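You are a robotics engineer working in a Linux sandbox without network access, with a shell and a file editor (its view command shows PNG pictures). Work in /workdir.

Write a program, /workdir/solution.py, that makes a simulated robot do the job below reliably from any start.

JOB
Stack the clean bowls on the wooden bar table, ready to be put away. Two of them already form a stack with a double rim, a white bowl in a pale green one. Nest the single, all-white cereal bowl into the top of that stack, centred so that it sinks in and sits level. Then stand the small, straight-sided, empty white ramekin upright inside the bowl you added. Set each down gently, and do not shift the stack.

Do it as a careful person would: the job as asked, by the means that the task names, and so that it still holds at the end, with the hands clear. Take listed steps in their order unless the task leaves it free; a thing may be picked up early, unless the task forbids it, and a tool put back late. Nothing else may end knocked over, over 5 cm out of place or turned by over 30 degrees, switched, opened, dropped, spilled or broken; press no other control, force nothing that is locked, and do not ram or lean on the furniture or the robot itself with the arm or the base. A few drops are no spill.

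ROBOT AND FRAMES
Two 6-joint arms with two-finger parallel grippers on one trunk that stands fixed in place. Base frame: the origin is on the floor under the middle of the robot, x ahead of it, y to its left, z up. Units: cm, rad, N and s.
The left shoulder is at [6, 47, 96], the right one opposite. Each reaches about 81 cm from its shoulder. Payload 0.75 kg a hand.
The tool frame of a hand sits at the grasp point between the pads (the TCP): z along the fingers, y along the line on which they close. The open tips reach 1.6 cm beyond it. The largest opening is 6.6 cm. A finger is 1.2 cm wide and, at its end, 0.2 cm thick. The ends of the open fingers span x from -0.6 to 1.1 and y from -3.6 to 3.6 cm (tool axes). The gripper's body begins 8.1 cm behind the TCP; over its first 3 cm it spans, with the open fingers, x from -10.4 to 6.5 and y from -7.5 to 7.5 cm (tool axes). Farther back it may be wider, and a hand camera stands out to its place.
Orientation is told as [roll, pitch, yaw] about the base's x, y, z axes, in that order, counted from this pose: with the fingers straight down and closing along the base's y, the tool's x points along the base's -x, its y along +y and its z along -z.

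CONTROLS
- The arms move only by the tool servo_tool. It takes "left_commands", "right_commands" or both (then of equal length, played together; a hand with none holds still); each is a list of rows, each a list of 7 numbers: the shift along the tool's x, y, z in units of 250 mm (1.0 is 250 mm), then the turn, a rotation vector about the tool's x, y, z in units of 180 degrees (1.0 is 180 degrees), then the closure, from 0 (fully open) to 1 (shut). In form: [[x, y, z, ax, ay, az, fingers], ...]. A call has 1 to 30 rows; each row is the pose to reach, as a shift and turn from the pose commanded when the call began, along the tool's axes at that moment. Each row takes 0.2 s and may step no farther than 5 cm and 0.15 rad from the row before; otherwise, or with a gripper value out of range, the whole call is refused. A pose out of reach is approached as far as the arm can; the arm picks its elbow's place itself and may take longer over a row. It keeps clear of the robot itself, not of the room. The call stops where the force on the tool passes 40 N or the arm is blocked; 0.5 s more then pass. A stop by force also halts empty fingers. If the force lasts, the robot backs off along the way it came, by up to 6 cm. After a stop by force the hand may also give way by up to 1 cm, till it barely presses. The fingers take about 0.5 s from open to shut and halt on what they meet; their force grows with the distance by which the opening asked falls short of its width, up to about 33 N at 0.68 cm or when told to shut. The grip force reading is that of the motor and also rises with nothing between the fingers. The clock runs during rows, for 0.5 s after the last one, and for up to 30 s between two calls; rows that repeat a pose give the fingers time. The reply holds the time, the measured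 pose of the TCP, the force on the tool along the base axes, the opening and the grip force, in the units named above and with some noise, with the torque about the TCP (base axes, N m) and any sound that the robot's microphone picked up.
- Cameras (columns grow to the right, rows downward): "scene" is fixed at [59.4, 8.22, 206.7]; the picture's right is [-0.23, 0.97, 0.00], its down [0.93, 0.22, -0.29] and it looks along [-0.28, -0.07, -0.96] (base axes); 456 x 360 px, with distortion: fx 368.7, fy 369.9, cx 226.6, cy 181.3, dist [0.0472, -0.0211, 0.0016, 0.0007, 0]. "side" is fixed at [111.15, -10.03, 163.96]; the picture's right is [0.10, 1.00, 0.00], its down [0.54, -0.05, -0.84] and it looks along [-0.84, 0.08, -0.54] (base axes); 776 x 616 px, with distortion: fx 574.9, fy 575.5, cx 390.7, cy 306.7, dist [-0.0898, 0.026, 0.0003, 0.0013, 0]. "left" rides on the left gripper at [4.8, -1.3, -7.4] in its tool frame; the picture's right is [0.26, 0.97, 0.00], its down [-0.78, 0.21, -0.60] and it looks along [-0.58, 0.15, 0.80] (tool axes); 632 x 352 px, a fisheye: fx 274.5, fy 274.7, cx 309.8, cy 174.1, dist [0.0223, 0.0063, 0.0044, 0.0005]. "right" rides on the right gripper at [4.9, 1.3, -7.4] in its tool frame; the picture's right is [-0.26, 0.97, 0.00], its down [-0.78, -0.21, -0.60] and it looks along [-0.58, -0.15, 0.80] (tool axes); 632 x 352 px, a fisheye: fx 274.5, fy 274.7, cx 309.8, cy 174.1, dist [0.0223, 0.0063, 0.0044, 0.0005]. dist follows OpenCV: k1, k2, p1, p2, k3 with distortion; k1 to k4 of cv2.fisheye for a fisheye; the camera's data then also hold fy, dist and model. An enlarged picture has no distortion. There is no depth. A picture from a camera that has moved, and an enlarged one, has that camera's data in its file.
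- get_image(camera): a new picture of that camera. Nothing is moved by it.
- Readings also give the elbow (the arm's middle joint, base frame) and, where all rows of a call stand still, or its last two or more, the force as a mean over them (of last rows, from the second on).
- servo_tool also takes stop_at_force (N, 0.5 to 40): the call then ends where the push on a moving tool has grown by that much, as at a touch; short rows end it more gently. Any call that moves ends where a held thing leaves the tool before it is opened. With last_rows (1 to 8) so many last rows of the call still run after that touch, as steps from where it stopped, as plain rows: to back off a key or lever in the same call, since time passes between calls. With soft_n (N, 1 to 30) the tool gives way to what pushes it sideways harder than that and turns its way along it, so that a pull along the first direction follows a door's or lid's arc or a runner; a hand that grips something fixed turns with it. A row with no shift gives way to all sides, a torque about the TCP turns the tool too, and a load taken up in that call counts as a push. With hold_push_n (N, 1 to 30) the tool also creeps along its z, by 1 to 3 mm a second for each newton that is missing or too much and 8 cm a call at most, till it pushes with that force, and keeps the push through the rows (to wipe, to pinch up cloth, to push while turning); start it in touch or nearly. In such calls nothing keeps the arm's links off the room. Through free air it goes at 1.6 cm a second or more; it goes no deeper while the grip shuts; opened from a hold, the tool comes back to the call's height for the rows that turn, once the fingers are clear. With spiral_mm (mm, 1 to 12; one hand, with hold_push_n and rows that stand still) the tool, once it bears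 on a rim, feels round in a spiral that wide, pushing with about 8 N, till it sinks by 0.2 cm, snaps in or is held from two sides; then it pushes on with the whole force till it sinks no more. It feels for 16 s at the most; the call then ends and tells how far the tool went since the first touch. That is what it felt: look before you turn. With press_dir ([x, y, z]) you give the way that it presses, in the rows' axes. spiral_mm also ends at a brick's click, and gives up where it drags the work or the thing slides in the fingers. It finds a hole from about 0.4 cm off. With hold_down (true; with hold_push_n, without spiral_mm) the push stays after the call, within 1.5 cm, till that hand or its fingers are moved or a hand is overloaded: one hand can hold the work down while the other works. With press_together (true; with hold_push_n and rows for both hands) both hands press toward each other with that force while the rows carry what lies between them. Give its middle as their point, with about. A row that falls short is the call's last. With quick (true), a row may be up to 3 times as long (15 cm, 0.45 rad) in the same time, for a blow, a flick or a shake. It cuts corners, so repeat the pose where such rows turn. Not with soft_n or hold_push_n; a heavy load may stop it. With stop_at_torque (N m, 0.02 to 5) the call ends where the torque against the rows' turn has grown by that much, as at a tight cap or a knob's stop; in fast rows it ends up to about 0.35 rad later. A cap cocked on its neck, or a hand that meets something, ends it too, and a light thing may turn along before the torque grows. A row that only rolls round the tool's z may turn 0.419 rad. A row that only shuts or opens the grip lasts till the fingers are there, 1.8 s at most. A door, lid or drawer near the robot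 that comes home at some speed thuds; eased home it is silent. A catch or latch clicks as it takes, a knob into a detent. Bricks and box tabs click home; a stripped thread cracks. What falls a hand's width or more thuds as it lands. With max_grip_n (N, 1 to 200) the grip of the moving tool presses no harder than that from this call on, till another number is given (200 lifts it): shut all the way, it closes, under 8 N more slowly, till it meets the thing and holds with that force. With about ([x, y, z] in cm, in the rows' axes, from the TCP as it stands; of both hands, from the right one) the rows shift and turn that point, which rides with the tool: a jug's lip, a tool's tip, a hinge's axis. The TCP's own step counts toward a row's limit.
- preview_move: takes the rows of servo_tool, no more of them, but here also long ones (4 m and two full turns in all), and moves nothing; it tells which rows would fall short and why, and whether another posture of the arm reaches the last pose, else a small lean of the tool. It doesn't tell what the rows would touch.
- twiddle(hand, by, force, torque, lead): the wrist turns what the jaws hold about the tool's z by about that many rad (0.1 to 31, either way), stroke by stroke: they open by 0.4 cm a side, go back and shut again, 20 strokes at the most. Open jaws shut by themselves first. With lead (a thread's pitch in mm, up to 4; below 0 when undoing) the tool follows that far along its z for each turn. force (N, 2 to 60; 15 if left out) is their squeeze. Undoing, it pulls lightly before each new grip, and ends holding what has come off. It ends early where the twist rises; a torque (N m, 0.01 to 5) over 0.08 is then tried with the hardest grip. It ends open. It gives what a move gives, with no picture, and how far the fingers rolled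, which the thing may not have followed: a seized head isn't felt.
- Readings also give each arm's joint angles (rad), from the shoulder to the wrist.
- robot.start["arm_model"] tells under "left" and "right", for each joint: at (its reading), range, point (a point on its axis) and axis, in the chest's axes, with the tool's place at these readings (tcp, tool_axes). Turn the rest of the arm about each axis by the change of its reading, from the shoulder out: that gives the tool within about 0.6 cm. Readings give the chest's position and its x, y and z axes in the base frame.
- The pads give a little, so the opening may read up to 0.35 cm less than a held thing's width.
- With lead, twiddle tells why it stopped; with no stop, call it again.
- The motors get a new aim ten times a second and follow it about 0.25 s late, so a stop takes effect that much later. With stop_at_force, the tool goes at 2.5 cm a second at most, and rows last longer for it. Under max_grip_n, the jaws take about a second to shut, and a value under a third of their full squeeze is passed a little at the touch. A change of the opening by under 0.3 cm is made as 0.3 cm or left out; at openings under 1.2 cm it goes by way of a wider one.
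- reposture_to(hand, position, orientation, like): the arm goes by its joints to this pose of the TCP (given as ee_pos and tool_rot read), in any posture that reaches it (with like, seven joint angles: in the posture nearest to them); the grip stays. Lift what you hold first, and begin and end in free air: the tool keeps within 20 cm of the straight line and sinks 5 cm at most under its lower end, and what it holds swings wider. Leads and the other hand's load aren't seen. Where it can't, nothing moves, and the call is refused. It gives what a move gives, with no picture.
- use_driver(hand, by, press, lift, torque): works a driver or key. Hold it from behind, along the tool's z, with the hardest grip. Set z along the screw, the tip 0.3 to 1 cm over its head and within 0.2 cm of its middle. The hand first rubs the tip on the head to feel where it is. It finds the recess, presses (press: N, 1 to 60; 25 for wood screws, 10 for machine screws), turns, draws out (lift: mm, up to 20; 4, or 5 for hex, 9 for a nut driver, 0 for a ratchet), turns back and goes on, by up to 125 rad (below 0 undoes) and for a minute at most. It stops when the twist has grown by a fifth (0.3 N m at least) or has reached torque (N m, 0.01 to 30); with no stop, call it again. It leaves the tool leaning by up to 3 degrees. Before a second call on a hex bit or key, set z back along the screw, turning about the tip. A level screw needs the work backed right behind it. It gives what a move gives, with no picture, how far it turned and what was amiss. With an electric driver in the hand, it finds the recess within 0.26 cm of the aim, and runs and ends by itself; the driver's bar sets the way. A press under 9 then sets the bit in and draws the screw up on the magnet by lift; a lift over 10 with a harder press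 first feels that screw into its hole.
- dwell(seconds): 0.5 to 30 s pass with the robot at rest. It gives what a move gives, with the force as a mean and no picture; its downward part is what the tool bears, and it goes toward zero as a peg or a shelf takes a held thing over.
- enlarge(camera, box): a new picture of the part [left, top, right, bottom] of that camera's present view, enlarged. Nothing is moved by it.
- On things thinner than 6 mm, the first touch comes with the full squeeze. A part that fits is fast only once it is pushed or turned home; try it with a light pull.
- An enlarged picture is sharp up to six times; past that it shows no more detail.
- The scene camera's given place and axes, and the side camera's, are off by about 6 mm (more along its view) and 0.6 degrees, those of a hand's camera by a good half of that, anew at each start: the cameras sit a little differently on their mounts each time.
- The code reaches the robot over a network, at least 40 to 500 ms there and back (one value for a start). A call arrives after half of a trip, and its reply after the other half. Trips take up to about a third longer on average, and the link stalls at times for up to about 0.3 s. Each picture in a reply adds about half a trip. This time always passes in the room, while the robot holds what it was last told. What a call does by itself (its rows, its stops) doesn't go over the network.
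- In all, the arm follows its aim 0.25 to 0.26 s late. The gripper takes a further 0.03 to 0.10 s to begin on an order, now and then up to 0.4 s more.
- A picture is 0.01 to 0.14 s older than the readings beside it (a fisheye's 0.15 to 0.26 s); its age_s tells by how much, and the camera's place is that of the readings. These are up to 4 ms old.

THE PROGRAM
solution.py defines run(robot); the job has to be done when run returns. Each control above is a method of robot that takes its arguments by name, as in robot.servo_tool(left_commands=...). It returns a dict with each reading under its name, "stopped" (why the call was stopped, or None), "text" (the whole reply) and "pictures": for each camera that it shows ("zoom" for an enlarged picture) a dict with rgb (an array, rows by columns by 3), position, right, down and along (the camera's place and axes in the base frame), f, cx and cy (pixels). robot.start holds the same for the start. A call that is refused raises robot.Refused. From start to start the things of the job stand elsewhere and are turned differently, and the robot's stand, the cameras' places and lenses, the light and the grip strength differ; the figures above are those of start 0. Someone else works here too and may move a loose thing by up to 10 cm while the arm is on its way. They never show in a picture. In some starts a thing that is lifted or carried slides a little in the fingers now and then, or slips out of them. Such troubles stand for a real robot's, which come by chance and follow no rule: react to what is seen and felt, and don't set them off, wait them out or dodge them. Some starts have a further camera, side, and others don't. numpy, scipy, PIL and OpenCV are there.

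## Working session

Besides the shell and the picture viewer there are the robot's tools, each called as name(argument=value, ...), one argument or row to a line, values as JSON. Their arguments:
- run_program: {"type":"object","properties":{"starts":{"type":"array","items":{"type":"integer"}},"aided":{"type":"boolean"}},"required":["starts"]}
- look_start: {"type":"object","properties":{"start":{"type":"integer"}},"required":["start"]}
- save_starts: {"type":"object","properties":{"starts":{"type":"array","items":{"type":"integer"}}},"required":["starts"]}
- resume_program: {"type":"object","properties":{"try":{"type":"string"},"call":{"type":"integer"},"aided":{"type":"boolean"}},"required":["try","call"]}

Start 0 reads:
time: 0.0
left_ee_pos: [30.04, 47.03, 115.82]
left_tool_rot: [0.0, 0.007, -0.001]
left_ft_force: [-0.8, 0.1, -1.0]
left_wrist_torque: [0.0, -0.01, 0.04]
left_width: 6.6
left_finger_force: 0.1
left_joint angles: [-0.002, -0.335, 0.0, 1.585, 0.0, 1.901, -0.003]
left_elbow: [1.69, 47.01, 126.29]
right_ee_pos: [30.03, -47.0, 115.8]
right_tool_rot: [0.002, 0.007, -0.004]
right_ft_force: [0.3, 0.1, 0.2]
right_wrist_torque: [0.0, -0.06, 0.03]
right_width: 6.6
right_finger_force: 0.0
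right_joint angles: [-0.002, -0.337, 0.0, 1.585, 0.002, 1.901, 0.002]
right_elbow: [1.68, -46.98, 126.3]
chest position: [-0.01, 0.0, 96.01]
chest axes: [[1.0, 0.0, 0.0], [0.0, 1.0, 0.0], [0.0, 0.0, 1.0]]
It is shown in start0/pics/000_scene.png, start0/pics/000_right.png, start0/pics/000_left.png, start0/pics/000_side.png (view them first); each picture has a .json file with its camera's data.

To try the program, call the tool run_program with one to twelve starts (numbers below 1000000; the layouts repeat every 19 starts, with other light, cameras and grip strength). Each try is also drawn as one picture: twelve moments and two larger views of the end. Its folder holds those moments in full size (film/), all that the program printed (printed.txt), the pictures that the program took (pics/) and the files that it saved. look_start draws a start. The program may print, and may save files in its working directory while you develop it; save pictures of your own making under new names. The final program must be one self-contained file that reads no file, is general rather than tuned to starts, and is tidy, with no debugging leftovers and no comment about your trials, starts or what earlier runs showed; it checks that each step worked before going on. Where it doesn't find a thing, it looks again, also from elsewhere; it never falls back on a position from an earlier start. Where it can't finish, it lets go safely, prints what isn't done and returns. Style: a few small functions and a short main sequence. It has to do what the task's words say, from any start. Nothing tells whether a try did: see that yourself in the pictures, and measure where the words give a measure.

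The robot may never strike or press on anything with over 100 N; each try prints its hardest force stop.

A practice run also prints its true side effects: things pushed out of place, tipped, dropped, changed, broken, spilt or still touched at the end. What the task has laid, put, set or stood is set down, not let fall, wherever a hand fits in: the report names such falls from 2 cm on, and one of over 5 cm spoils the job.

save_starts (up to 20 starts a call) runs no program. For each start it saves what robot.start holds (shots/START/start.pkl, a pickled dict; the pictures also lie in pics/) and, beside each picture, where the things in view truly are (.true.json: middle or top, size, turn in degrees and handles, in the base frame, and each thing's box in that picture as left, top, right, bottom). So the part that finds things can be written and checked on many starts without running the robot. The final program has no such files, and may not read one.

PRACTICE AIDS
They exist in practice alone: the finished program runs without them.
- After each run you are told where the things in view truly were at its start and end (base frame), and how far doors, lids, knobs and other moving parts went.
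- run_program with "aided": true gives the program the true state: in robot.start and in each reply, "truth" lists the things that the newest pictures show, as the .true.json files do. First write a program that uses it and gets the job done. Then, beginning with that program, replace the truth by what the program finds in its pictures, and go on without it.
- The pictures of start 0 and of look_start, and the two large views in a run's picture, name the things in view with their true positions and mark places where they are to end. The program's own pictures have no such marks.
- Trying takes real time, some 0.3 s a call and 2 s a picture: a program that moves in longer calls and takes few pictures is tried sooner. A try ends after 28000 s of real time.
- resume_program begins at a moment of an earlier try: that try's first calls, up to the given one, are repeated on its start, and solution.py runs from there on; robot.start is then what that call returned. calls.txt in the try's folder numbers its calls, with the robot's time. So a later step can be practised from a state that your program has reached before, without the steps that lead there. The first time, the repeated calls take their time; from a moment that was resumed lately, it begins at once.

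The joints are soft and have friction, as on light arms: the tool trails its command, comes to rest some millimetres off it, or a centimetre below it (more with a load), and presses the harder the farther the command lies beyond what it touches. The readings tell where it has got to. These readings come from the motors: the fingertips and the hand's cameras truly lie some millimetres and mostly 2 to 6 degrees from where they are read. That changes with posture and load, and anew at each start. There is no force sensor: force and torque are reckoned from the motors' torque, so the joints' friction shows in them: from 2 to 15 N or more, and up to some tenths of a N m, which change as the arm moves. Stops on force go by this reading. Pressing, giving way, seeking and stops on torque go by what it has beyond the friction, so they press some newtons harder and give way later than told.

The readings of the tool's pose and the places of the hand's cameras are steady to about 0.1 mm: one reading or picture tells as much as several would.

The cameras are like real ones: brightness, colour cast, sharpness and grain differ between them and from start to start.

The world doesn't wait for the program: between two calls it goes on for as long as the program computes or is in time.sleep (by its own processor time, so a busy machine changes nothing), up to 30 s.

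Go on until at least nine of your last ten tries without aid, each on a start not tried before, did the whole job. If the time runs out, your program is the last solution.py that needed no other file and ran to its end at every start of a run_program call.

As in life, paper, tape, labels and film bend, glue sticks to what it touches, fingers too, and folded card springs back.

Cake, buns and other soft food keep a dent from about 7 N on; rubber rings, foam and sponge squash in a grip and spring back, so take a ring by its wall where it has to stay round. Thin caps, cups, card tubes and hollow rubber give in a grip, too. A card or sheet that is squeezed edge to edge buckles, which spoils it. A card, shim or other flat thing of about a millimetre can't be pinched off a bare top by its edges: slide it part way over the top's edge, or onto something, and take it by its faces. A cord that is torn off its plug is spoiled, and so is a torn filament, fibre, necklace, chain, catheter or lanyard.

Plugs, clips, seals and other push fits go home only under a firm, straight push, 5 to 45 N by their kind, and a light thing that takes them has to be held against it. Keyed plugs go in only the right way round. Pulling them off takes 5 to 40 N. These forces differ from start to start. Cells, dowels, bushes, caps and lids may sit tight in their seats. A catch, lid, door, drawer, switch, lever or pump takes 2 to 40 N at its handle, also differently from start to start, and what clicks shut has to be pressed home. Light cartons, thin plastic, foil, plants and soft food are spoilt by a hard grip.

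```bash
cd /workdir; ls -laR . | head -60; for f in start0/pics/*.json; do echo $f; cat $f; echo; done; nproc; free -g; python3 -c "import numpy, scipy, cv2, PIL; print(numpy.__version__, scipy.__version__, cv2.__version__, PIL.__version__)"
```

```text
.:
total 16
drwxr-xr-x  4 agent agent 4096 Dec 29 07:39 .
drwxr-xr-x 22 root  root  4096 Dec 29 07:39 ..
drwxr-xr-x  2 agent agent 4096 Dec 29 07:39 pics
drwxr-xr-x  3 agent agent 4096 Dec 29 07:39 start0

./pics:
total 8
drwxr-xr-x 2 agent agent 4096 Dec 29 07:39 .
drwxr-xr-x 4 agent agent 4096 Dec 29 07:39 ..

./start0:
total 12
drwxr-xr-x 3 agent agent 4096 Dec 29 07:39 .
drwxr-xr-x 4 agent agent 4096 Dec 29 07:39 ..
drwxr-xr-x 2 agent agent 4096 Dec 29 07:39 pics

./start0/pics:
total 1568
drwxr-xr-x 2 agent agent   4096 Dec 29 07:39 .
drwxr-xr-x 3 agent agent   4096 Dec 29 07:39 ..
-rw-r--r-- 1 agent agent    270 Jan  1  1970 000_left.json
-rw-r--r-- 1 agent agent 348378 Jan  1  1970 000_left.png
-rw-r--r-- 1 agent agent    272 Jan  1  1970 000_right.json
-rw-r--r-- 1 agent agent 324612 Jan  1  1970 000_right.png
-rw-r--r-- 1 agent agent    271 Jan  1  1970 000_scene.json
-rw-r--r-- 1 agent agent 215365 Jan  1  1970 000_scene.png
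-rw-r--r-- 1 agent agent    274 Jan  1  1970 000_side.json
-rw-r--r-- 1 agent agent 681230 Jan  1  1970 000_side.png
start0/pics/000_left.json
{"position": [25.29, 45.76, 123.23], "right": [-0.2548, 0.967, 0.0012], "down": [0.7801, 0.2048, 0.5912], "along": [0.5714, 0.1516, -0.8066], "f": 274.5, "cx": 309.8, "cy": 174.1, "fy": 274.7, "dist": [0.0223, 0.0063, 0.0044, 0.0005], "model": "fisheye", "age_s": 0.225}
start0/pics/000_right.json
{"position": [25.28, -45.65, 123.32], "right": [0.2598, 0.9657, 0.0001], "down": [0.779, -0.2097, 0.5909], "along": [0.5707, -0.1535, -0.8067], "f": 274.5, "cx": 309.8, "cy": 174.1, "fy": 274.7, "dist": [0.0223, 0.0063, 0.0044, 0.0005], "model": "fisheye", "age_s": 0.259}
start0/pics/000_scene.json
{"position": [59.4, 8.22, 206.7], "right": [-0.2258, 0.9742, 0.0], "down": [0.9328, 0.2162, -0.2882], "along": [-0.2808, -0.0651, -0.9576], "f": 368.7, "cx": 226.6, "cy": 181.3, "fy": 369.9, "dist": [0.0472, -0.0211, 0.0016, 0.0007, 0], "model": "radial", "age_s": 0.102}
start0/pics/000_side.json
{"position": [111.15, -10.03, 163.96], "right": [0.0965, 0.9953, 0.0], "down": [0.5382, -0.0522, -0.8412], "along": [-0.8373, 0.0812, -0.5408], "f": 574.9, "cx": 390.7, "cy": 306.7, "fy": 575.5, "dist": [-0.0898, 0.026, 0.0003, 0.0013, 0], "model": "radial", "age_s": 0.115}
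2
               total        used        free      shared  buff/cache   available
Mem:               3           0           3           0           0           3
Swap:              0           0           0
2.3.5 1.16.1 4.12.0 12.3.0
```

View /workdir/start0/pics/000_scene.png

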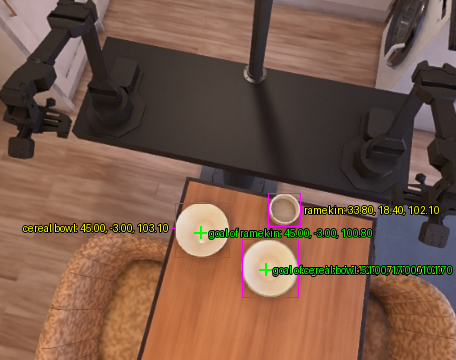

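View /workdir/start0/pics/000_side.png

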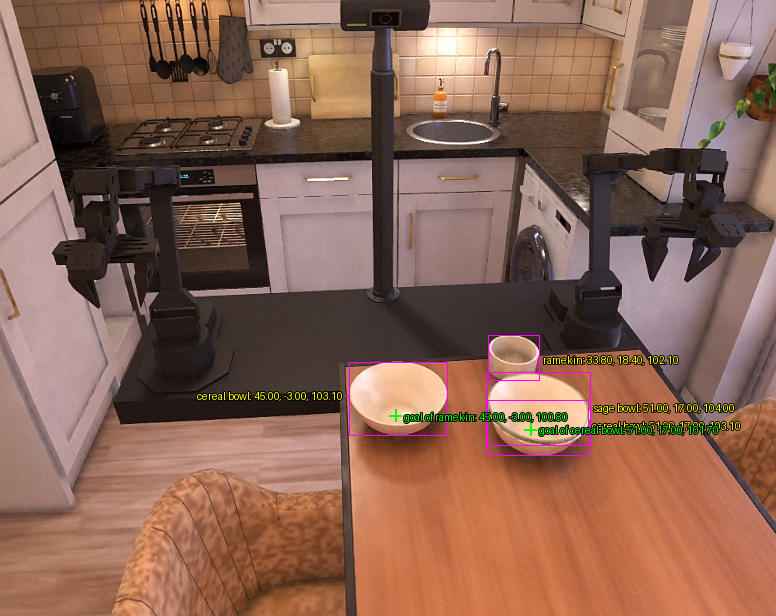

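View /workdir/start0/pics/000_left.png

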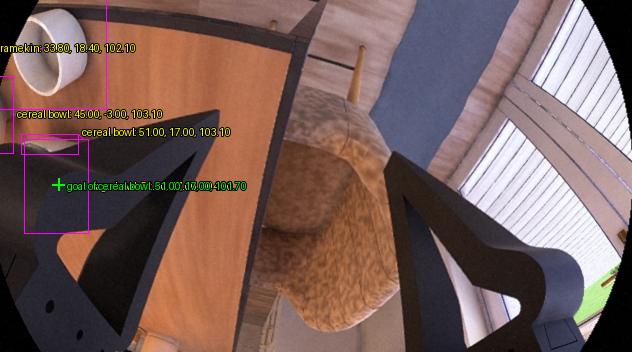

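View /workdir/start0/pics/000_right.png

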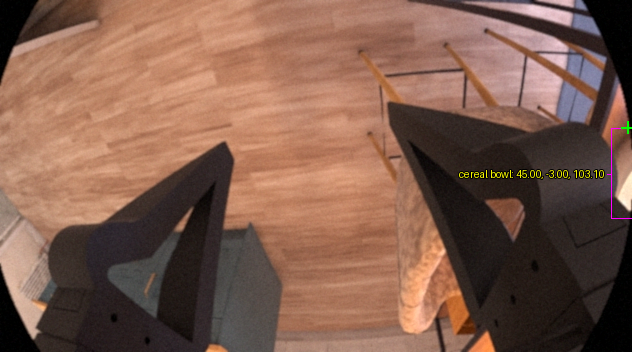

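save_starts(
  starts=[0,1,2,3,4,5,6,7,8,9,10,11,12,13,14,15,16,17,18],
)

```text
shots/0: start.pkl, pics/000_scene.true.json, pics/000_right.true.json, pics/000_left.true.json, pics/000_side.true.json
shots/1: start.pkl, pics/000_scene.true.json, pics/000_right.true.json, pics/000_left.true.json, pics/000_side.true.json
shots/2: start.pkl, pics/000_scene.true.json, pics/000_right.true.json, pics/000_left.true.json, pics/000_side.true.json
shots/3: start.pkl, pics/000_scene.true.json, pics/000_right.true.json, pics/000_left.true.json, pics/000_side.true.json
shots/4: start.pkl, pics/000_scene.true.json, pics/000_right.true.json, pics/000_left.true.json, pics/000_side.true.json
shots/5: start.pkl, pics/000_scene.true.json, pics/000_right.true.json, pics/000_left.true.json, pics/000_side.true.json
shots/6: start.pkl, pics/000_scene.true.json, pics/000_right.true.json, pics/000_left.true.json, pics/000_side.true.json
shots/7: start.pkl, pics/000_scene.true.json, pics/000_right.true.json, pics/000_left.true.json, pics/000_side.true.json
shots/8: start.pkl, pics/000_scene.true.json, pics/000_right.true.json, pics/000_left.true.json, pics/000_side.true.json
shots/9: start.pkl, pics/000_scene.true.json, pics/000_right.true.json, pics/000_left.true.json, pics/000_side.true.json
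shots/10: start.pkl, pics/000_scene.true.json, pics/000_right.true.json, pics/000_left.true.json, pics/000_side.true.json
shots/11: start.pkl, pics/000_scene.true.json, pics/000_right.true.json, pics/000_left.true.json, pics/000_side.true.json
shots/12: start.pkl, pics/000_scene.true.json, pics/000_right.true.json, pics/000_left.true.json, pics/000_side.true.json
shots/13: start.pkl, pics/000_scene.true.json, pics/000_right.true.json, pics/000_left.true.json, pics/000_side.true.json
shots/14: start.pkl, pics/000_scene.true.json, pics/000_right.true.json, pics/000_left.true.json, pics/000_side.true.json
shots/15: start.pkl, pics/000_scene.true.json, pics/000_right.true.json, pics/000_left.true.json, pics/000_side.true.json
shots/16: start.pkl, pics/000_scene.true.json, pics/000_right.true.json, pics/000_left.true.json, pics/000_side.true.json
shots/17: start.pkl, pics/000_scene.true.json, pics/000_right.true.json, pics/000_left.true.json, pics/000_side.true.json
shots/18: start.pkl, pics/000_scene.true.json, pics/000_right.true.json, pics/000_left.true.json, pics/000_side.true.json
```

```bash
cd /workdir; ls shots/0 shots/0/pics; cat shots/0/pics/000_scene.true.json; echo; cat shots/0/pics/000_side.true.json; python3 -c "
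import pickle
s=pickle.load(open('shots/0/start.pkl','rb'))
for k,v in s.items():
    if k=='pictures':
        for c,p in v.items(): print(c,{a:(b.shape if a=='rgb' else b) for a,b in p.items()})
    else: print(k,repr(v))
"
```

```text
shots/0:
pics
start.pkl

shots/0/pics:
000_left.json
000_left.png
000_left.true.json
000_right.json
000_right.png
000_right.true.json
000_scene.json
000_scene.png
000_scene.true.json
000_side.json
000_side.png
000_side.true.json
{"time_s": 0.0, "things": [{"name": "cereal bowl", "centre": [45.0, -3.0, 103.1], "size": [14.8, 14.1, 6.2], "yaw": 90.0, "tilt": 0, "foot_top_z": [100.0, 106.2], "box": [175, 203, 229, 257]}, {"name": "pantry bowl", "top": [51.0, 17.0, 100.5], "size": [5.2, 5.2], "yaw": 90.0}, {"name": "ramekin", "centre": [33.8, 18.4, 102.1], "size": [8.6, 8.6, 4.2], "yaw": -4.0, "tilt": 0, "foot_top_z": [100.0, 104.3], "box": [268, 193, 300, 226]}, {"name": "sage bowl", "centre": [51.0, 17.0, 104.0], "size": [14.8, 14.1, 6.2], "yaw": 90.0, "tilt": 0, "foot_top_z": [100.9, 107.1], "box": [242, 239, 298, 297]}, {"name": "cereal bowl", "centre": [51.0, 17.0, 103.1], "size": [14.8, 14.1, 6.2], "yaw": 90.0, "tilt": 0, "foot_top_z": [100.0, 106.2]}]}
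{"time_s": 0.0, "things": [{"name": "cereal bowl", "centre": [45.0, -3.0, 103.1], "size": [14.8, 14.1, 6.2], "yaw": 90.0, "tilt": 0, "foot_top_z": [100.0, 106.2], "box": [349, 362, 447, 435]}, {"name": "pantry bowl", "top": [51.0, 17.0, 100.5], "size": [5.2, 5.2], "yaw": 90.0}, {"name": "ramekin", "centre": [33.8, 18.4, 102.1], "size": [8.6, 8.6, 4.2], "yaw": -4.0, "tilt": 0, "foot_top_z": [100.0, 104.3], "box": [488, 335, 539, 380]}, {"name": "sage bowl", "centre": [51.0, 17.0, 104.0], "size": [14.8, 14.1, 6.2], "yaw": 90.0, "tilt": 0, "foot_top_z": [100.9, 107.1], "box": [487, 372, 590, 445]}, {"name": "cereal bowl", "centre": [51.0, 17.0, 103.1], "size": [14.8, 14.1, 6.2], "yaw": 90.0, "tilt": 0, "foot_top_z": [100.0, 106.2], "box": [486, 400, 588, 455]}]}stopped None
text 'time: 0.0\nleft_ee_pos: [30.04, 47.03, 115.82]\nleft_tool_rot: [0.0, 0.007, -0.001]\nleft_ft_force: [-0.8, 0.1, -1.0]\nleft_wrist_torque: [0.0, -0.01, 0.04]\nleft_width: 6.6\nleft_finger_force: 0.1\nleft_joint angles: [-0.002, -0.335, 0.0, 1.585, 0.0, 1.901, -0.003]\nleft_elbow: [1.69, 47.01, 126.29]\nright_ee_pos: [30.03, -47.0, 115.8]\nright_tool_rot: [0.002, 0.007, -0.004]\nright_ft_force: [0.3, 0.1, 0.2]\nright_wrist_torque: [0.0, -0.06, 0.03]\nright_width: 6.6\nright_finger_force: 0.0\nright_joint angles: [-0.002, -0.337, 0.0, 1.585, 0.002, 1.901, 0.002]\nright_elbow: [1.68, -46.98, 126.3]\nchest position: [-0.01, 0.0, 96.01]\nchest axes: [[1.0, 0.0, 0.0], [0.0, 1.0, 0.0], [0.0, 0.0, 1.0]]'
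time 0.0
left_ee_pos [30.04, 47.03, 115.82]
left_tool_rot [0.0, 0.007, -0.001]
left_ft_force [-0.8, 0.1, -1.0]
left_wrist_torque [0.0, -0.01, 0.04]
left_width 6.6
left_finger_force 0.1
left_joint angles [-0.002, -0.335, 0.0, 1.585, 0.0, 1.901, -0.003]
left_elbow [1.69, 47.01, 126.29]
right_ee_pos [30.03, -47.0, 115.8]
right_tool_rot [0.002, 0.007, -0.004]
right_ft_force [0.3, 0.1, 0.2]
right_wrist_torque [0.0, -0.06, 0.03]
right_width 6.6
right_finger_force 0.0
right_joint angles [-0.002, -0.337, 0.0, 1.585, 0.002, 1.901, 0.002]
right_elbow [1.68, -46.98, 126.3]
chest position [-0.01, 0.0, 96.01]
chest axes [[1.0, 0.0, 0.0], [0.0, 1.0, 0.0], [0.0, 0.0, 1.0]]
scene {'position': array([ 59.4 ,   8.22, 206.7 ]), 'right': array([-0.2258,  0.9742,  0.    ]), 'down': array([ 0.9328,  0.2162, -0.2882]), 'along': array([-0.2808, -0.0651, -0.9576]), 'f': 368.7, 'cx': 226.6, 'cy': 181.3, 'fy': 369.9, 'dist': array([ 0.0472, -0.0211,  0.0016,  0.0007,  0.    ]), 'model': 'radial', 'age_s': 0.102, 'rgb': (360, 456, 3)}
right {'position': array([ 25.28, -45.65, 123.32]), 'right': array([2.598e-01, 9.657e-01, 1.000e-04]), 'down': array([ 0.779 , -0.2097,  0.5909]), 'along': array([ 0.5707, -0.1535, -0.8067]), 'f': 274.5, 'cx': 309.8, 'cy': 174.1, 'fy': 274.7, 'dist': array([0.0223, 0.0063, 0.0044, 0.0005]), 'model': 'fisheye', 'age_s': 0.259, 'rgb': (352, 632, 3)}
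left {'position': array([ 25.29,  45.76, 123.23]), 'right': array([-0.2548,  0.967 ,  0.0012]), 'down': array([0.7801, 0.2048, 0.5912]), 'along': array([ 0.5714,  0.1516, -0.8066]), 'f': 274.5, 'cx': 309.8, 'cy': 174.1, 'fy': 274.7, 'dist': array([0.0223, 0.0063, 0.0044, 0.0005]), 'model': 'fisheye', 'age_s': 0.225, 'rgb': (352, 632, 3)}
side {'position': array([111.15, -10.03, 163.96]), 'right': array([0.0965, 0.9953, 0.    ]), 'down': array([ 0.5382, -0.0522, -0.8412]), 'along': array([-0.8373,  0.0812, -0.5408]), 'f': 574.9, 'cx': 390.7, 'cy': 306.7, 'fy': 575.5, 'dist': array([-0.0898,  0.026 ,  0.0003,  0.0013,  0.    ]), 'model': 'radial', 'age_s': 0.115, 'rgb': (616, 776, 3)}
arm_model {'left': {'at': [-0.00175, -0.33545, 0.0, 1.58424, 0.00052, 1.90084, -0.00332], 'range': [[-3.05433, 3.05433], [-1.81514, 1.22173], [0.0, 0.0], [0.03491, 3.10669], [-3.05433, 3.05433], [-1.8326, 2.19911], [-3.05433, 3.05433]], 'point': [[6.0, 47.0, -4.8], [6.0, 47.0, 0.0], [6.0, 47.0, 0.0], [1.75, 46.99, 30.29], [20.72, 47.03, 36.62], [30.2, 47.04, 39.78], [30.12, 47.04, 29.31]], 'axis': [[0.0, 0.0, -1.0], [-0.0018, 1.0, 0.0], [0.0, 0.0, 0.0], [-0.0018, 1.0, 0.0], [-0.9486, -0.0017, -0.3165], [-0.0016, 1.0, -0.0005], [0.008, 0.0005, 1.0]], 'slides': [False, False, False, False, False, False, False], 'tcp': [30.05, 47.03, 19.81], 'tool_axes': [[-1.0, 0.001, 0.0072], [0.001, 1.0, -0.0005], [-0.0072, -0.0005, -1.0]]}, 'right': {'at': [-0.0014, -0.33615, 0.0, 1.58476, 0.00192, 1.90084, 0.00175], 'range': [[-3.05433, 3.05433], [-1.81514, 1.22173], [0.0, 0.0], [0.03491, 3.10669], [-3.05433, 3.05433], [-1.8326, 2.19911], [-3.05433, 3.05433]], 'point': [[6.0, -47.0, -4.81], [6.0, -47.0, 0.0], [6.0, -47.0, 0.0], [1.73, -46.99, 30.29], [20.7, -47.02, 36.62], [30.18, -47.03, 39.78], [30.1, -47.02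, 29.31]], 'axis': [[0.0, 0.0, 1.0], [0.0014, 1.0, 0.0], [0.0, 0.0, 0.0], [0.0014, 1.0, 0.0], [0.9485, -0.0013, 0.3166], [0.0008, 1.0, 0.0018], [-0.0079, 0.0018, -1.0]], 'slides': [False, False, False, False, False, False, False], 'tcp': [30.03, -47.0, 19.81], 'tool_axes': [[-1.0, 0.0034, 0.0071], [0.0034, 1.0, 0.0018], [-0.0071, 0.0018, -1.0]]}}
```

```bash
cd /workdir; python3 -c "
import pickle,json,glob
import numpy as np
for i in range(19):
    s=pickle.load(open(f'shots/{i}/start.pkl','rb'))
    print('START',i, list(s['pictures']), s['left_ee_pos'], s['right_ee_pos'], s['chest position'], s['pictures']['scene']['position'], s['pictures']['scene']['f'], s['pictures']['scene']['rgb'].shape, s['pictures']['side']['position'] if 'side' in s['pictures'] else None)
    t=json.load(open(f'shots/{i}/pics/000_scene.true.json'))
    for th in t['things']: print('   ',th)
"
python3 -c "
from PIL import Image
W,H=456,360
im=Image.new('RGB',(W*4,H*3))
for i in range(12):
    a=Image.open(f'/workdir/shots/{i}/pics/000_scene.png'); im.paste(a,((i%4)*W,(i//4)*H))
im.save('/workdir/m1.png')
im=Image.new('RGB',(W*4,H*2))
for i in range(12,19):
    a=Image.open(f'/workdir/shots/{i}/pics/000_scene.png'); im.paste(a,(((i-12)%4)*W,((i-12)//4)*H))
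im.save('/workdir/m2.png')
"
```

```text
START 0 ['scene', 'right', 'left', 'side'] [30.04, 47.03, 115.82] [30.03, -47.0, 115.8] [-0.01, 0.0, 96.01] [ 59.4    8.22 206.7 ] 368.7 (360, 456, 3) [111.15 -10.03 163.96]
    {'name': 'cereal bowl', 'centre': [45.0, -3.0, 103.1], 'size': [14.8, 14.1, 6.2], 'yaw': 90.0, 'tilt': 0, 'foot_top_z': [100.0, 106.2], 'box': [175, 203, 229, 257]}
    {'name': 'pantry bowl', 'top': [51.0, 17.0, 100.5], 'size': [5.2, 5.2], 'yaw': 90.0}
    {'name': 'ramekin', 'centre': [33.8, 18.4, 102.1], 'size': [8.6, 8.6, 4.2], 'yaw': -4.0, 'tilt': 0, 'foot_top_z': [100.0, 104.3], 'box': [268, 193, 300, 226]}
    {'name': 'sage bowl', 'centre': [51.0, 17.0, 104.0], 'size': [14.8, 14.1, 6.2], 'yaw': 90.0, 'tilt': 0, 'foot_top_z': [100.9, 107.1], 'box': [242, 239, 298, 297]}
    {'name': 'cereal bowl', 'centre': [51.0, 17.0, 103.1], 'size': [14.8, 14.1, 6.2], 'yaw': 90.0, 'tilt': 0, 'foot_top_z': [100.0, 106.2]}
START 1 ['scene', 'right', 'left', 'side'] [30.07, 46.98, 115.79] [30.03, -47.01, 115.82] [-0.0, 0.01, 96.01] [ 67.65   2.26 206.81] 369.4 (360, 456, 3) [ 18.4   60.95 186.56]
    {'name': 'cereal bowl', 'centre': [50.0, -3.0, 103.1], 'size': [14.8, 14.1, 6.2], 'yaw': 90.0, 'tilt': 0, 'foot_top_z': [100.0, 106.2], 'box': [182, 214, 236, 268]}
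    {'name': 'pantry bowl', 'top': [56.0, 17.0, 100.5], 'size': [5.2, 5.2], 'yaw': 90.0}
    {'name': 'ramekin', 'centre': [40.5, 11.0, 102.1], 'size': [8.6, 8.6, 4.2], 'yaw': -17.0, 'tilt': 0, 'foot_top_z': [100.0, 104.2], 'box': [244, 195, 275, 227]}
    {'name': 'sage bowl', 'centre': [56.0, 17.0, 104.0], 'size': [14.8, 14.1, 6.2], 'yaw': 90.0, 'tilt': 0, 'foot_top_z': [100.9, 107.1], 'box': [256, 237, 312, 294]}
    {'name': 'cereal bowl', 'centre': [56.0, 17.0, 103.1], 'size': [14.8, 14.1, 6.2], 'yaw': 90.0, 'tilt': 0, 'foot_top_z': [100.0, 106.2]}
START 2 ['scene', 'right', 'left', 'side'] [30.0, 46.97, 115.83] [30.06, -46.96, 115.86] [0.0, -0.01, 96.0] [-18.27 -63.65 163.26] 462.4 (360, 456, 3) [ 97.27   8.15 183.09]
    {'name': 'cereal bowl', 'centre': [35.8, -6.3, 103.1], 'size': [14.8, 14.1, 6.2], 'yaw': -95.0, 'tilt': 0, 'foot_top_z': [100.0, 106.2], 'box': [189, 218, 260, 271]}
    {'name': 'pantry bowl', 'top': [51.0, 17.0, 100.5], 'size': [5.2, 5.2], 'yaw': 90.0}
    {'name': 'ramekin', 'centre': [33.9, 11.5, 102.1], 'size': [8.6, 8.6, 4.2], 'yaw': 63.0, 'tilt': 0, 'foot_top_z': [100.0, 104.3], 'box': [148, 205, 185, 240]}
    {'name': 'sage bowl', 'centre': [51.0, 17.0, 104.0], 'size': [14.8, 14.1, 6.2], 'yaw': 90.0, 'tilt': 0, 'foot_top_z': [100.9, 107.1], 'box': [177, 160, 234, 189]}
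    {'name': 'cereal bowl', 'centre': [51.0, 17.0, 103.1], 'size': [14.8, 14.1, 6.2], 'yaw': 90.0, 'tilt': 0, 'foot_top_z': [100.0, 106.2], 'box': [177, 175, 234, 202]}
START 3 ['scene', 'right', 'left', 'side'] [30.07, 46.96, 115.74] [30.05, -47.05, 115.83] [0.01, 0.02, 96.0] [ -1.01   3.65 205.22] 357.0 (360, 456, 3) [109.95  -9.3  167.25]
    {'name': 'cereal bowl', 'centre': [45.0, -8.0, 103.1], 'size': [14.8, 14.1, 6.2], 'yaw': 90.0, 'tilt': 0, 'foot_top_z': [100.0, 106.2], 'box': [224, 145, 272, 189]}
    {'name': 'pantry bowl', 'top': [51.0, 12.0, 100.5], 'size': [5.2, 5.2], 'yaw': 90.0}
    {'name': 'ramekin', 'centre': [35.5, 11.8, 102.1], 'size': [8.6, 8.6, 4.2], 'yaw': -55.0, 'tilt': 0, 'foot_top_z': [100.0, 104.2], 'box': [172, 189, 201, 220]}
    {'name': 'sage bowl', 'centre': [51.0, 12.0, 104.0], 'size': [14.8, 14.1, 6.2], 'yaw': 90.0, 'tilt': 0, 'foot_top_z': [100.9, 107.1], 'box': [158, 132, 206, 175]}
    {'name': 'cereal bowl', 'centre': [51.0, 12.0, 103.1], 'size': [14.8, 14.1, 6.2], 'yaw': 90.0, 'tilt': 0, 'foot_top_z': [100.0, 106.2], 'box': [162, 155, 206, 176]}
START 4 ['scene', 'right', 'left', 'side'] [30.07, 47.01, 115.82] [30.02, -47.05, 115.84] [-0.01, 0.01, 95.99] [ -0.56 -10.05 206.61] 374.9 (360, 456, 3) [ 72.2   59.79 172.64]
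    {'name': 'cereal bowl', 'centre': [40.0, -13.0, 103.1], 'size': [14.8, 14.1, 6.2], 'yaw': 90.0, 'tilt': 0, 'foot_top_z': [100.0, 106.2], 'box': [249, 162, 301, 210]}
    {'name': 'pantry bowl', 'top': [46.0, 7.0, 100.5], 'size': [5.2, 5.2], 'yaw': 90.0}
    {'name': 'ramekin', 'centre': [30.4, 3.6, 102.1], 'size': [8.6, 8.6, 4.2], 'yaw': -171.0, 'tilt': 0, 'foot_top_z': [100.0, 104.2], 'box': [196, 190, 226, 222]}
    {'name': 'sage bowl', 'centre': [46.0, 7.0, 104.0], 'size': [14.8, 14.1, 6.2], 'yaw': 90.0, 'tilt': 0, 'foot_top_z': [100.9, 107.1], 'box': [188, 128, 238, 173]}
    {'name': 'cereal bowl', 'centre': [46.0, 7.0, 103.1], 'size': [14.8, 14.1, 6.2], 'yaw': 90.0, 'tilt': 0, 'foot_top_z': [100.0, 106.2], 'box': [191, 155, 238, 174]}
START 5 ['scene', 'right', 'left', 'side'] [30.02, 47.07, 115.78] [30.04, -47.01, 115.8] [-0.02, -0.0, 96.0] [  8.96  -5.87 207.8 ] 475.8 (360, 456, 3) [ 43.78  66.26 183.54]
    {'name': 'cereal bowl', 'centre': [50.0, -3.0, 103.1], 'size': [14.8, 14.1, 6.2], 'yaw': 90.0, 'tilt': 0, 'foot_top_z': [100.0, 106.2], 'box': [235, 168, 299, 229]}
    {'name': 'pantry bowl', 'top': [56.0, 17.0, 100.5], 'size': [5.2, 5.2], 'yaw': 90.0}
    {'name': 'ramekin', 'centre': [39.5, 14.0, 102.1], 'size': [8.6, 8.6, 4.2], 'yaw': 0.0, 'tilt': 0, 'foot_top_z': [100.0, 104.2], 'box': [163, 201, 201, 242]}
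    {'name': 'sage bowl', 'centre': [56.0, 17.0, 104.0], 'size': [14.8, 14.1, 6.2], 'yaw': 90.0, 'tilt': 0, 'foot_top_z': [100.9, 107.1], 'box': [162, 122, 224, 178]}
    {'name': 'cereal bowl', 'centre': [56.0, 17.0, 103.1], 'size': [14.8, 14.1, 6.2], 'yaw': 90.0, 'tilt': 0, 'foot_top_z': [100.0, 106.2], 'box': [164, 155, 224, 180]}
START 6 ['scene', 'right', 'left', 'side'] [30.04, 47.01, 115.81] [30.06, -47.01, 115.82] [-0.0, 0.0, 96.01] [ 56.86   0.46 206.46] 356.0 (360, 456, 3) [ 86.9   51.61 165.97]
    {'name': 'cereal bowl', 'centre': [31.9, -1.8, 103.1], 'size': [14.8, 14.1, 6.2], 'yaw': -114.0, 'tilt': 0, 'foot_top_z': [100.0, 106.2], 'box': [196, 191, 247, 240]}
    {'name': 'pantry bowl', 'top': [46.0, 17.0, 100.5], 'size': [5.2, 5.2], 'yaw': 90.0}
    {'name': 'ramekin', 'centre': [29.3, 22.0, 102.1], 'size': [8.6, 8.6, 4.2], 'yaw': -13.0, 'tilt': 0, 'foot_top_z': [100.0, 104.3], 'box': [286, 195, 317, 226]}
    {'name': 'sage bowl', 'centre': [46.0, 17.0, 104.0], 'size': [14.8, 14.1, 6.2], 'yaw': 90.0, 'tilt': 0, 'foot_top_z': [100.9, 107.1], 'box': [262, 239, 317, 294]}
    {'name': 'cereal bowl', 'centre': [46.0, 17.0, 103.1], 'size': [14.8, 14.1, 6.2], 'yaw': 90.0, 'tilt': 0, 'foot_top_z': [100.0, 106.2]}
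START 7 ['scene', 'right', 'left', 'side'] [30.04, 46.98, 115.8] [30.07, -47.02, 115.8] [0.02, -0.0, 96.0] [ 59.8  -16.52 203.77] 385.3 (360, 456, 3) [102.71  24.26 165.1 ]
    {'name': 'cereal bowl', 'centre': [32.4, -10.1, 103.1], 'size': [14.8, 14.1, 6.2], 'yaw': 20.0, 'tilt': 0, 'foot_top_z': [100.0, 106.2], 'box': [181, 211, 239, 267]}
    {'name': 'pantry bowl', 'top': [46.0, 12.0, 100.5], 'size': [5.2, 5.2], 'yaw': 90.0}
    {'name': 'ramekin', 'centre': [29.3, 16.9, 102.1], 'size': [8.6, 8.6, 4.2], 'yaw': -131.0, 'tilt': 0, 'foot_top_z': [100.0, 104.3], 'box': [280, 178, 312, 212]}
    {'name': 'sage bowl', 'centre': [46.0, 12.0, 104.0], 'size': [14.8, 14.1, 6.2], 'yaw': 90.0, 'tilt': 0, 'foot_top_z': [100.9, 107.1], 'box': [282, 224, 342, 283]}
    {'name': 'cereal bowl', 'centre': [46.0, 12.0, 103.1], 'size': [14.8, 14.1, 6.2], 'yaw': 90.0, 'tilt': 0, 'foot_top_z': [100.0, 106.2], 'box': [281, 244, 328, 284]}
START 8 ['scene', 'right', 'left', 'side'] [30.0, 47.03, 115.82] [30.05, -46.97, 115.84] [0.03, 0.01, 96.01] [ 57.43  18.49 204.29] 475.8 (360, 456, 3) [ 15.04  60.31 187.82]
    {'name': 'cereal bowl', 'centre': [40.0, -8.0, 103.1], 'size': [14.8, 14.1, 6.2], 'yaw': 90.0, 'tilt': 0, 'foot_top_z': [100.0, 106.2], 'box': [70, 219, 142, 290]}
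    {'name': 'pantry bowl', 'top': [46.0, 12.0, 100.5], 'size': [5.2, 5.2], 'yaw': 90.0}
    {'name': 'ramekin', 'centre': [29.9, 16.3, 102.1], 'size': [8.6, 8.6, 4.2], 'yaw': 96.0, 'tilt': 0, 'foot_top_z': [100.0, 104.2], 'box': [208, 202, 248, 244]}
    {'name': 'sage bowl', 'centre': [46.0, 12.0, 104.0], 'size': [14.8, 14.1, 6.2], 'yaw': 90.0, 'tilt': 0, 'foot_top_z': [100.9, 107.1], 'box': [160, 256, 235, 332]}
    {'name': 'cereal bowl', 'centre': [46.0, 12.0, 103.1], 'size': [14.8, 14.1, 6.2], 'yaw': 90.0, 'tilt': 0, 'foot_top_z': [100.0, 106.2]}
START 9 ['scene', 'right', 'left', 'side'] [30.01, 47.05, 115.78] [30.0, -46.97, 115.87] [-0.0, -0.01, 96.0] [ 54.43  31.67 204.3 ] 475.8 (360, 456, 3) [ 95.84 -21.92 186.64]
    {'name': 'cereal bowl', 'centre': [42.4, -4.2, 103.1], 'size': [14.8, 14.1, 6.2], 'yaw': -14.0, 'tilt': 0, 'foot_top_z': [100.0, 106.2], 'box': [128, 155, 196, 219]}
    {'name': 'pantry bowl', 'top': [56.0, 17.0, 100.5], 'size': [5.2, 5.2], 'yaw': 90.0}
    {'name': 'ramekin', 'centre': [38.4, 18.9, 102.1], 'size': [8.6, 8.6, 4.2], 'yaw': 15.0, 'tilt': 0, 'foot_top_z': [100.0, 104.3], 'box': [223, 239, 264, 282]}
    {'name': 'sage bowl', 'centre': [56.0, 17.0, 104.0], 'size': [14.8, 14.1, 6.2], 'yaw': 90.0, 'tilt': 0, 'foot_top_z': [100.9, 107.1], 'box': [132, 266, 207, 344]}
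    {'name': 'cereal bowl', 'centre': [56.0, 17.0, 103.1], 'size': [14.8, 14.1, 6.2], 'yaw': 90.0, 'tilt': 0, 'foot_top_z': [100.0, 106.2], 'box': [160, 301, 207, 345]}
START 10 ['scene', 'right', 'left', 'side'] [30.02, 47.03, 115.8] [30.03, -47.02, 115.86] [-0.0, 0.01, 96.01] [  4.8    1.13 207.53] 358.7 (360, 456, 3) [ 96.14 -38.28 171.54]
    {'name': 'cereal bowl', 'centre': [45.0, -13.0, 103.1], 'size': [14.8, 14.1, 6.2], 'yaw': 90.0, 'tilt': 0, 'foot_top_z': [100.0, 106.2], 'box': [245, 132, 294, 177]}
    {'name': 'pantry bowl', 'top': [51.0, 7.0, 100.5], 'size': [5.2, 5.2], 'yaw': 90.0}
    {'name': 'ramekin', 'centre': [33.3, 9.1, 102.1], 'size': [8.6, 8.6, 4.2], 'yaw': -4.0, 'tilt': 0, 'foot_top_z': [100.0, 104.3], 'box': [183, 183, 212, 214]}
START 11 ['scene', 'right', 'left', 'side'] [30.08, 47.01, 115.83] [30.06, -47.04, 115.88] [-0.01, 0.01, 95.99] [-32.67  48.36 171.09] 475.8 (360, 456, 3) [101.53   7.14 171.06]
    {'name': 'cereal bowl', 'centre': [40.0, -8.0, 103.1], 'size': [14.8, 14.1, 6.2], 'yaw': 90.0, 'tilt': 0, 'foot_top_z': [100.0, 106.2], 'box': [175, 172, 238, 218]}
    {'name': 'pantry bowl', 'top': [46.0, 12.0, 100.5], 'size': [5.2, 5.2], 'yaw': 90.0}
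    {'name': 'ramekin', 'centre': [28.0, 13.3, 102.1], 'size': [8.6, 8.6, 4.2], 'yaw': 80.0, 'tilt': 0, 'foot_top_z': [100.0, 104.3], 'box': [138, 249, 183, 294]}
    {'name': 'sage bowl', 'centre': [46.0, 12.0, 104.0], 'size': [14.8, 14.1, 6.2], 'yaw': 90.0, 'tilt': 0, 'foot_top_z': [100.9, 107.1], 'box': [83, 189, 152, 232]}
    {'name': 'cereal bowl', 'centre': [46.0, 12.0, 103.1], 'size': [14.8, 14.1, 6.2], 'yaw': 90.0, 'tilt': 0, 'foot_top_z': [100.0, 106.2], 'box': [84, 206, 153, 242]}
START 12 ['scene', 'right', 'left', 'side'] [30.03, 47.05, 115.83] [30.03, -47.0, 115.83] [0.01, -0.0, 95.99] [ 61.87  40.64 194.13] 430.1 (360, 456, 3) [ 10.62 -51.45 194.15]
    {'name': 'cereal bowl', 'centre': [31.1, -15.4, 103.1], 'size': [14.8, 14.1, 6.2], 'yaw': 87.0, 'tilt': 0, 'foot_top_z': [100.0, 106.2], 'box': [104, 147, 164, 198]}
    {'name': 'pantry bowl', 'top': [46.0, 7.0, 100.5], 'size': [5.2, 5.2], 'yaw': 90.0}
    {'name': 'ramekin', 'centre': [30.5, 5.4, 102.1], 'size': [8.6, 8.6, 4.2], 'yaw': 54.0, 'tilt': 0, 'foot_top_z': [100.0, 104.2], 'box': [180, 205, 216, 244]}
    {'name': 'sage bowl', 'centre': [46.0, 7.0, 104.0], 'size': [14.8, 14.1, 6.2], 'yaw': 90.0, 'tilt': 0, 'foot_top_z': [100.9, 107.1], 'box': [120, 236, 190, 302]}
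    {'name': 'cereal bowl', 'centre': [46.0, 7.0, 103.1], 'size': [14.8, 14.1, 6.2], 'yaw': 90.0, 'tilt': 0, 'foot_top_z': [100.0, 106.2], 'box': [130, 261, 190, 304]}
START 13 ['scene', 'right', 'left', 'side'] [30.04, 46.95, 115.83] [30.05, -47.04, 115.8] [0.02, -0.02, 95.98] [ 83.61  24.55 188.24] 372.4 (360, 456, 3) [ 28.85 -60.96 188.24]
    {'name': 'cereal bowl', 'centre': [32.6, -16.3, 103.1], 'size': [14.8, 14.1, 6.2], 'yaw': 98.0, 'tilt': 0, 'foot_top_z': [100.0, 106.2], 'box': [119, 188, 174, 234]}
    {'name': 'pantry bowl', 'top': [46.0, 7.0, 100.5], 'size': [5.2, 5.2], 'yaw': 90.0}
    {'name': 'ramekin', 'centre': [31.6, 4.4, 102.1], 'size': [8.6, 8.6, 4.2], 'yaw': -177.0, 'tilt': 0, 'foot_top_z': [100.0, 104.2], 'box': [202, 218, 235, 252]}
    {'name': 'sage bowl', 'centre': [46.0, 7.0, 104.0], 'size': [14.8, 14.1, 6.2], 'yaw': 90.0, 'tilt': 0, 'foot_top_z': [100.9, 107.1], 'box': [176, 249, 239, 308]}
START 14 ['scene', 'right', 'left', 'side'] [30.05, 47.02, 115.78] [30.07, -46.99, 115.84] [-0.0, -0.01, 96.0] [  6.82 -17.24 206.92] 475.8 (360, 456, 3) [ 38.55  54.73 192.46]
    {'name': 'cereal bowl', 'centre': [33.6, -13.9, 103.1], 'size': [14.8, 14.1, 6.2], 'yaw': 4.0, 'tilt': 0, 'foot_top_z': [100.0, 106.2], 'box': [262, 192, 331, 259]}
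    {'name': 'pantry bowl', 'top': [46.0, 7.0, 100.5], 'size': [5.2, 5.2], 'yaw': 90.0}
    {'name': 'ramekin', 'centre': [32.5, 5.9, 102.1], 'size': [8.6, 8.6, 4.2], 'yaw': -81.0, 'tilt': 0, 'foot_top_z': [100.0, 104.2], 'box': [202, 161, 240, 201]}
    {'name': 'sage bowl', 'centre': [46.0, 7.0, 104.0], 'size': [14.8, 14.1, 6.2], 'yaw': 90.0, 'tilt': 0, 'foot_top_z': [100.9, 107.1], 'box': [221, 99, 285, 158]}
    {'name': 'cereal bowl', 'centre': [46.0, 7.0, 103.1], 'size': [14.8, 14.1, 6.2], 'yaw': 90.0, 'tilt': 0, 'foot_top_z': [100.0, 106.2], 'box': [221, 133, 283, 160]}
START 15 ['scene', 'right', 'left', 'side'] [30.03, 47.0, 115.83] [30.07, -46.99, 115.84] [-0.01, -0.01, 96.0] [ 44.52  25.83 206.15] 475.8 (360, 456, 3) [ 78.81 -32.37 187.82]
    {'name': 'cereal bowl', 'centre': [40.0, -8.0, 103.1], 'size': [14.8, 14.1, 6.2], 'yaw': 90.0, 'tilt': 0, 'foot_top_z': [100.0, 106.2], 'box': [120, 165, 187, 230]}
    {'name': 'pantry bowl', 'top': [46.0, 12.0, 100.5], 'size': [5.2, 5.2], 'yaw': 90.0}
    {'name': 'ramekin', 'centre': [28.5, 7.1, 102.1], 'size': [8.6, 8.6, 4.2], 'yaw': -100.0, 'tilt': 0, 'foot_top_z': [100.0, 104.3], 'box': [217, 203, 256, 244]}
    {'name': 'sage bowl', 'centre': [46.0, 12.0, 104.0], 'size': [14.8, 14.1, 6.2], 'yaw': 90.0, 'tilt': 0, 'foot_top_z': [100.9, 107.1], 'box': [147, 252, 219, 325]}
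    {'name': 'cereal bowl', 'centre': [46.0, 12.0, 103.1], 'size': [14.8, 14.1, 6.2], 'yaw': 90.0, 'tilt': 0, 'foot_top_z': [100.0, 106.2]}
START 16 ['scene', 'right', 'left', 'side'] [30.05, 46.97, 115.79] [30.07, -47.03, 115.8] [-0.01, 0.02, 96.01] [ 71.32  66.1  166.61] 475.8 (360, 456, 3) [105.27  16.09 166.62]
    {'name': 'cereal bowl', 'centre': [40.0, -13.0, 103.1], 'size': [14.8, 14.1, 6.2], 'yaw': 90.0, 'tilt': 0, 'foot_top_z': [100.0, 106.2], 'box': [75, 172, 147, 224]}
    {'name': 'pantry bowl', 'top': [46.0, 7.0, 100.5], 'size': [5.2, 5.2], 'yaw': 90.0}
    {'name': 'ramekin', 'centre': [32.2, 2.1, 102.1], 'size': [8.6, 8.6, 4.2], 'yaw': -94.0, 'tilt': 0, 'foot_top_z': [100.0, 104.2], 'box': [161, 206, 203, 248]}
    {'name': 'sage bowl', 'centre': [46.0, 7.0, 104.0], 'size': [14.8, 14.1, 6.2], 'yaw': 90.0, 'tilt': 0, 'foot_top_z': [100.9, 107.1], 'box': [90, 226, 174, 288]}
START 17 ['scene', 'right', 'left', 'side'] [30.06, 46.98, 115.79] [30.07, -47.02, 115.85] [0.01, 0.0, 96.01] [ 91.03   8.85 188.97] 361.2 (360, 456, 3) [ 62.44 -51.64 188.97]
    {'name': 'cereal bowl', 'centre': [37.3, -8.6, 103.1], 'size': [14.8, 14.1, 6.2], 'yaw': -84.0, 'tilt': 0, 'foot_top_z': [100.0, 106.2], 'box': [157, 193, 211, 240]}
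    {'name': 'pantry bowl', 'top': [51.0, 12.0, 100.5], 'size': [5.2, 5.2], 'yaw': 90.0}
    {'name': 'ramekin', 'centre': [34.3, 6.1, 102.1], 'size': [8.6, 8.6, 4.2], 'yaw': -165.0, 'tilt': 0, 'foot_top_z': [100.0, 104.3], 'box': [223, 201, 255, 235]}
    {'name': 'sage bowl', 'centre': [51.0, 12.0, 104.0], 'size': [14.8, 14.1, 6.2], 'yaw': 90.0, 'tilt': 0, 'foot_top_z': [100.9, 107.1], 'box': [227, 240, 288, 298]}
    {'name': 'cereal bowl', 'centre': [51.0, 12.0, 103.1], 'size': [14.8, 14.1, 6.2], 'yaw': 90.0, 'tilt': 0, 'foot_top_z': [100.0, 106.2], 'box': [227, 271, 286, 299]}
START 18 ['scene', 'right', 'left', 'side'] [30.01, 47.04, 115.75] [30.01, -46.96, 115.81] [-0.0, 0.0, 95.99] [ 24.27 -35.41 203.99] 475.8 (360, 456, 3) [ 98.02 -10.71 181.25]
    {'name': 'cereal bowl', 'centre': [45.0, -8.0, 103.1], 'size': [14.8, 14.1, 6.2], 'yaw': 90.0, 'tilt': 0, 'foot_top_z': [100.0, 106.2], 'box': [266, 236, 337, 306]}
    {'name': 'pantry bowl', 'top': [51.0, 12.0, 100.5], 'size': [5.2, 5.2], 'yaw': 90.0}
    {'name': 'ramekin', 'centre': [33.5, 6.9, 102.1], 'size': [8.6, 8.6, 4.2], 'yaw': -78.0, 'tilt': 0, 'foot_top_z': [100.0, 104.3], 'box': [217, 200, 255, 240]}
    {'name': 'sage bowl', 'centre': [51.0, 12.0, 104.0], 'size': [14.8, 14.1, 6.2], 'yaw': 90.0, 'tilt': 0, 'foot_top_z': [100.9, 107.1], 'box': [275, 153, 340, 210]}
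    {'name': 'cereal bowl', 'centre': [51.0, 12.0, 103.1], 'size': [14.8, 14.1, 6.2], 'yaw': 90.0, 'tilt': 0, 'foot_top_z': [100.0, 106.2], 'box': [274, 180, 335, 212]}
```

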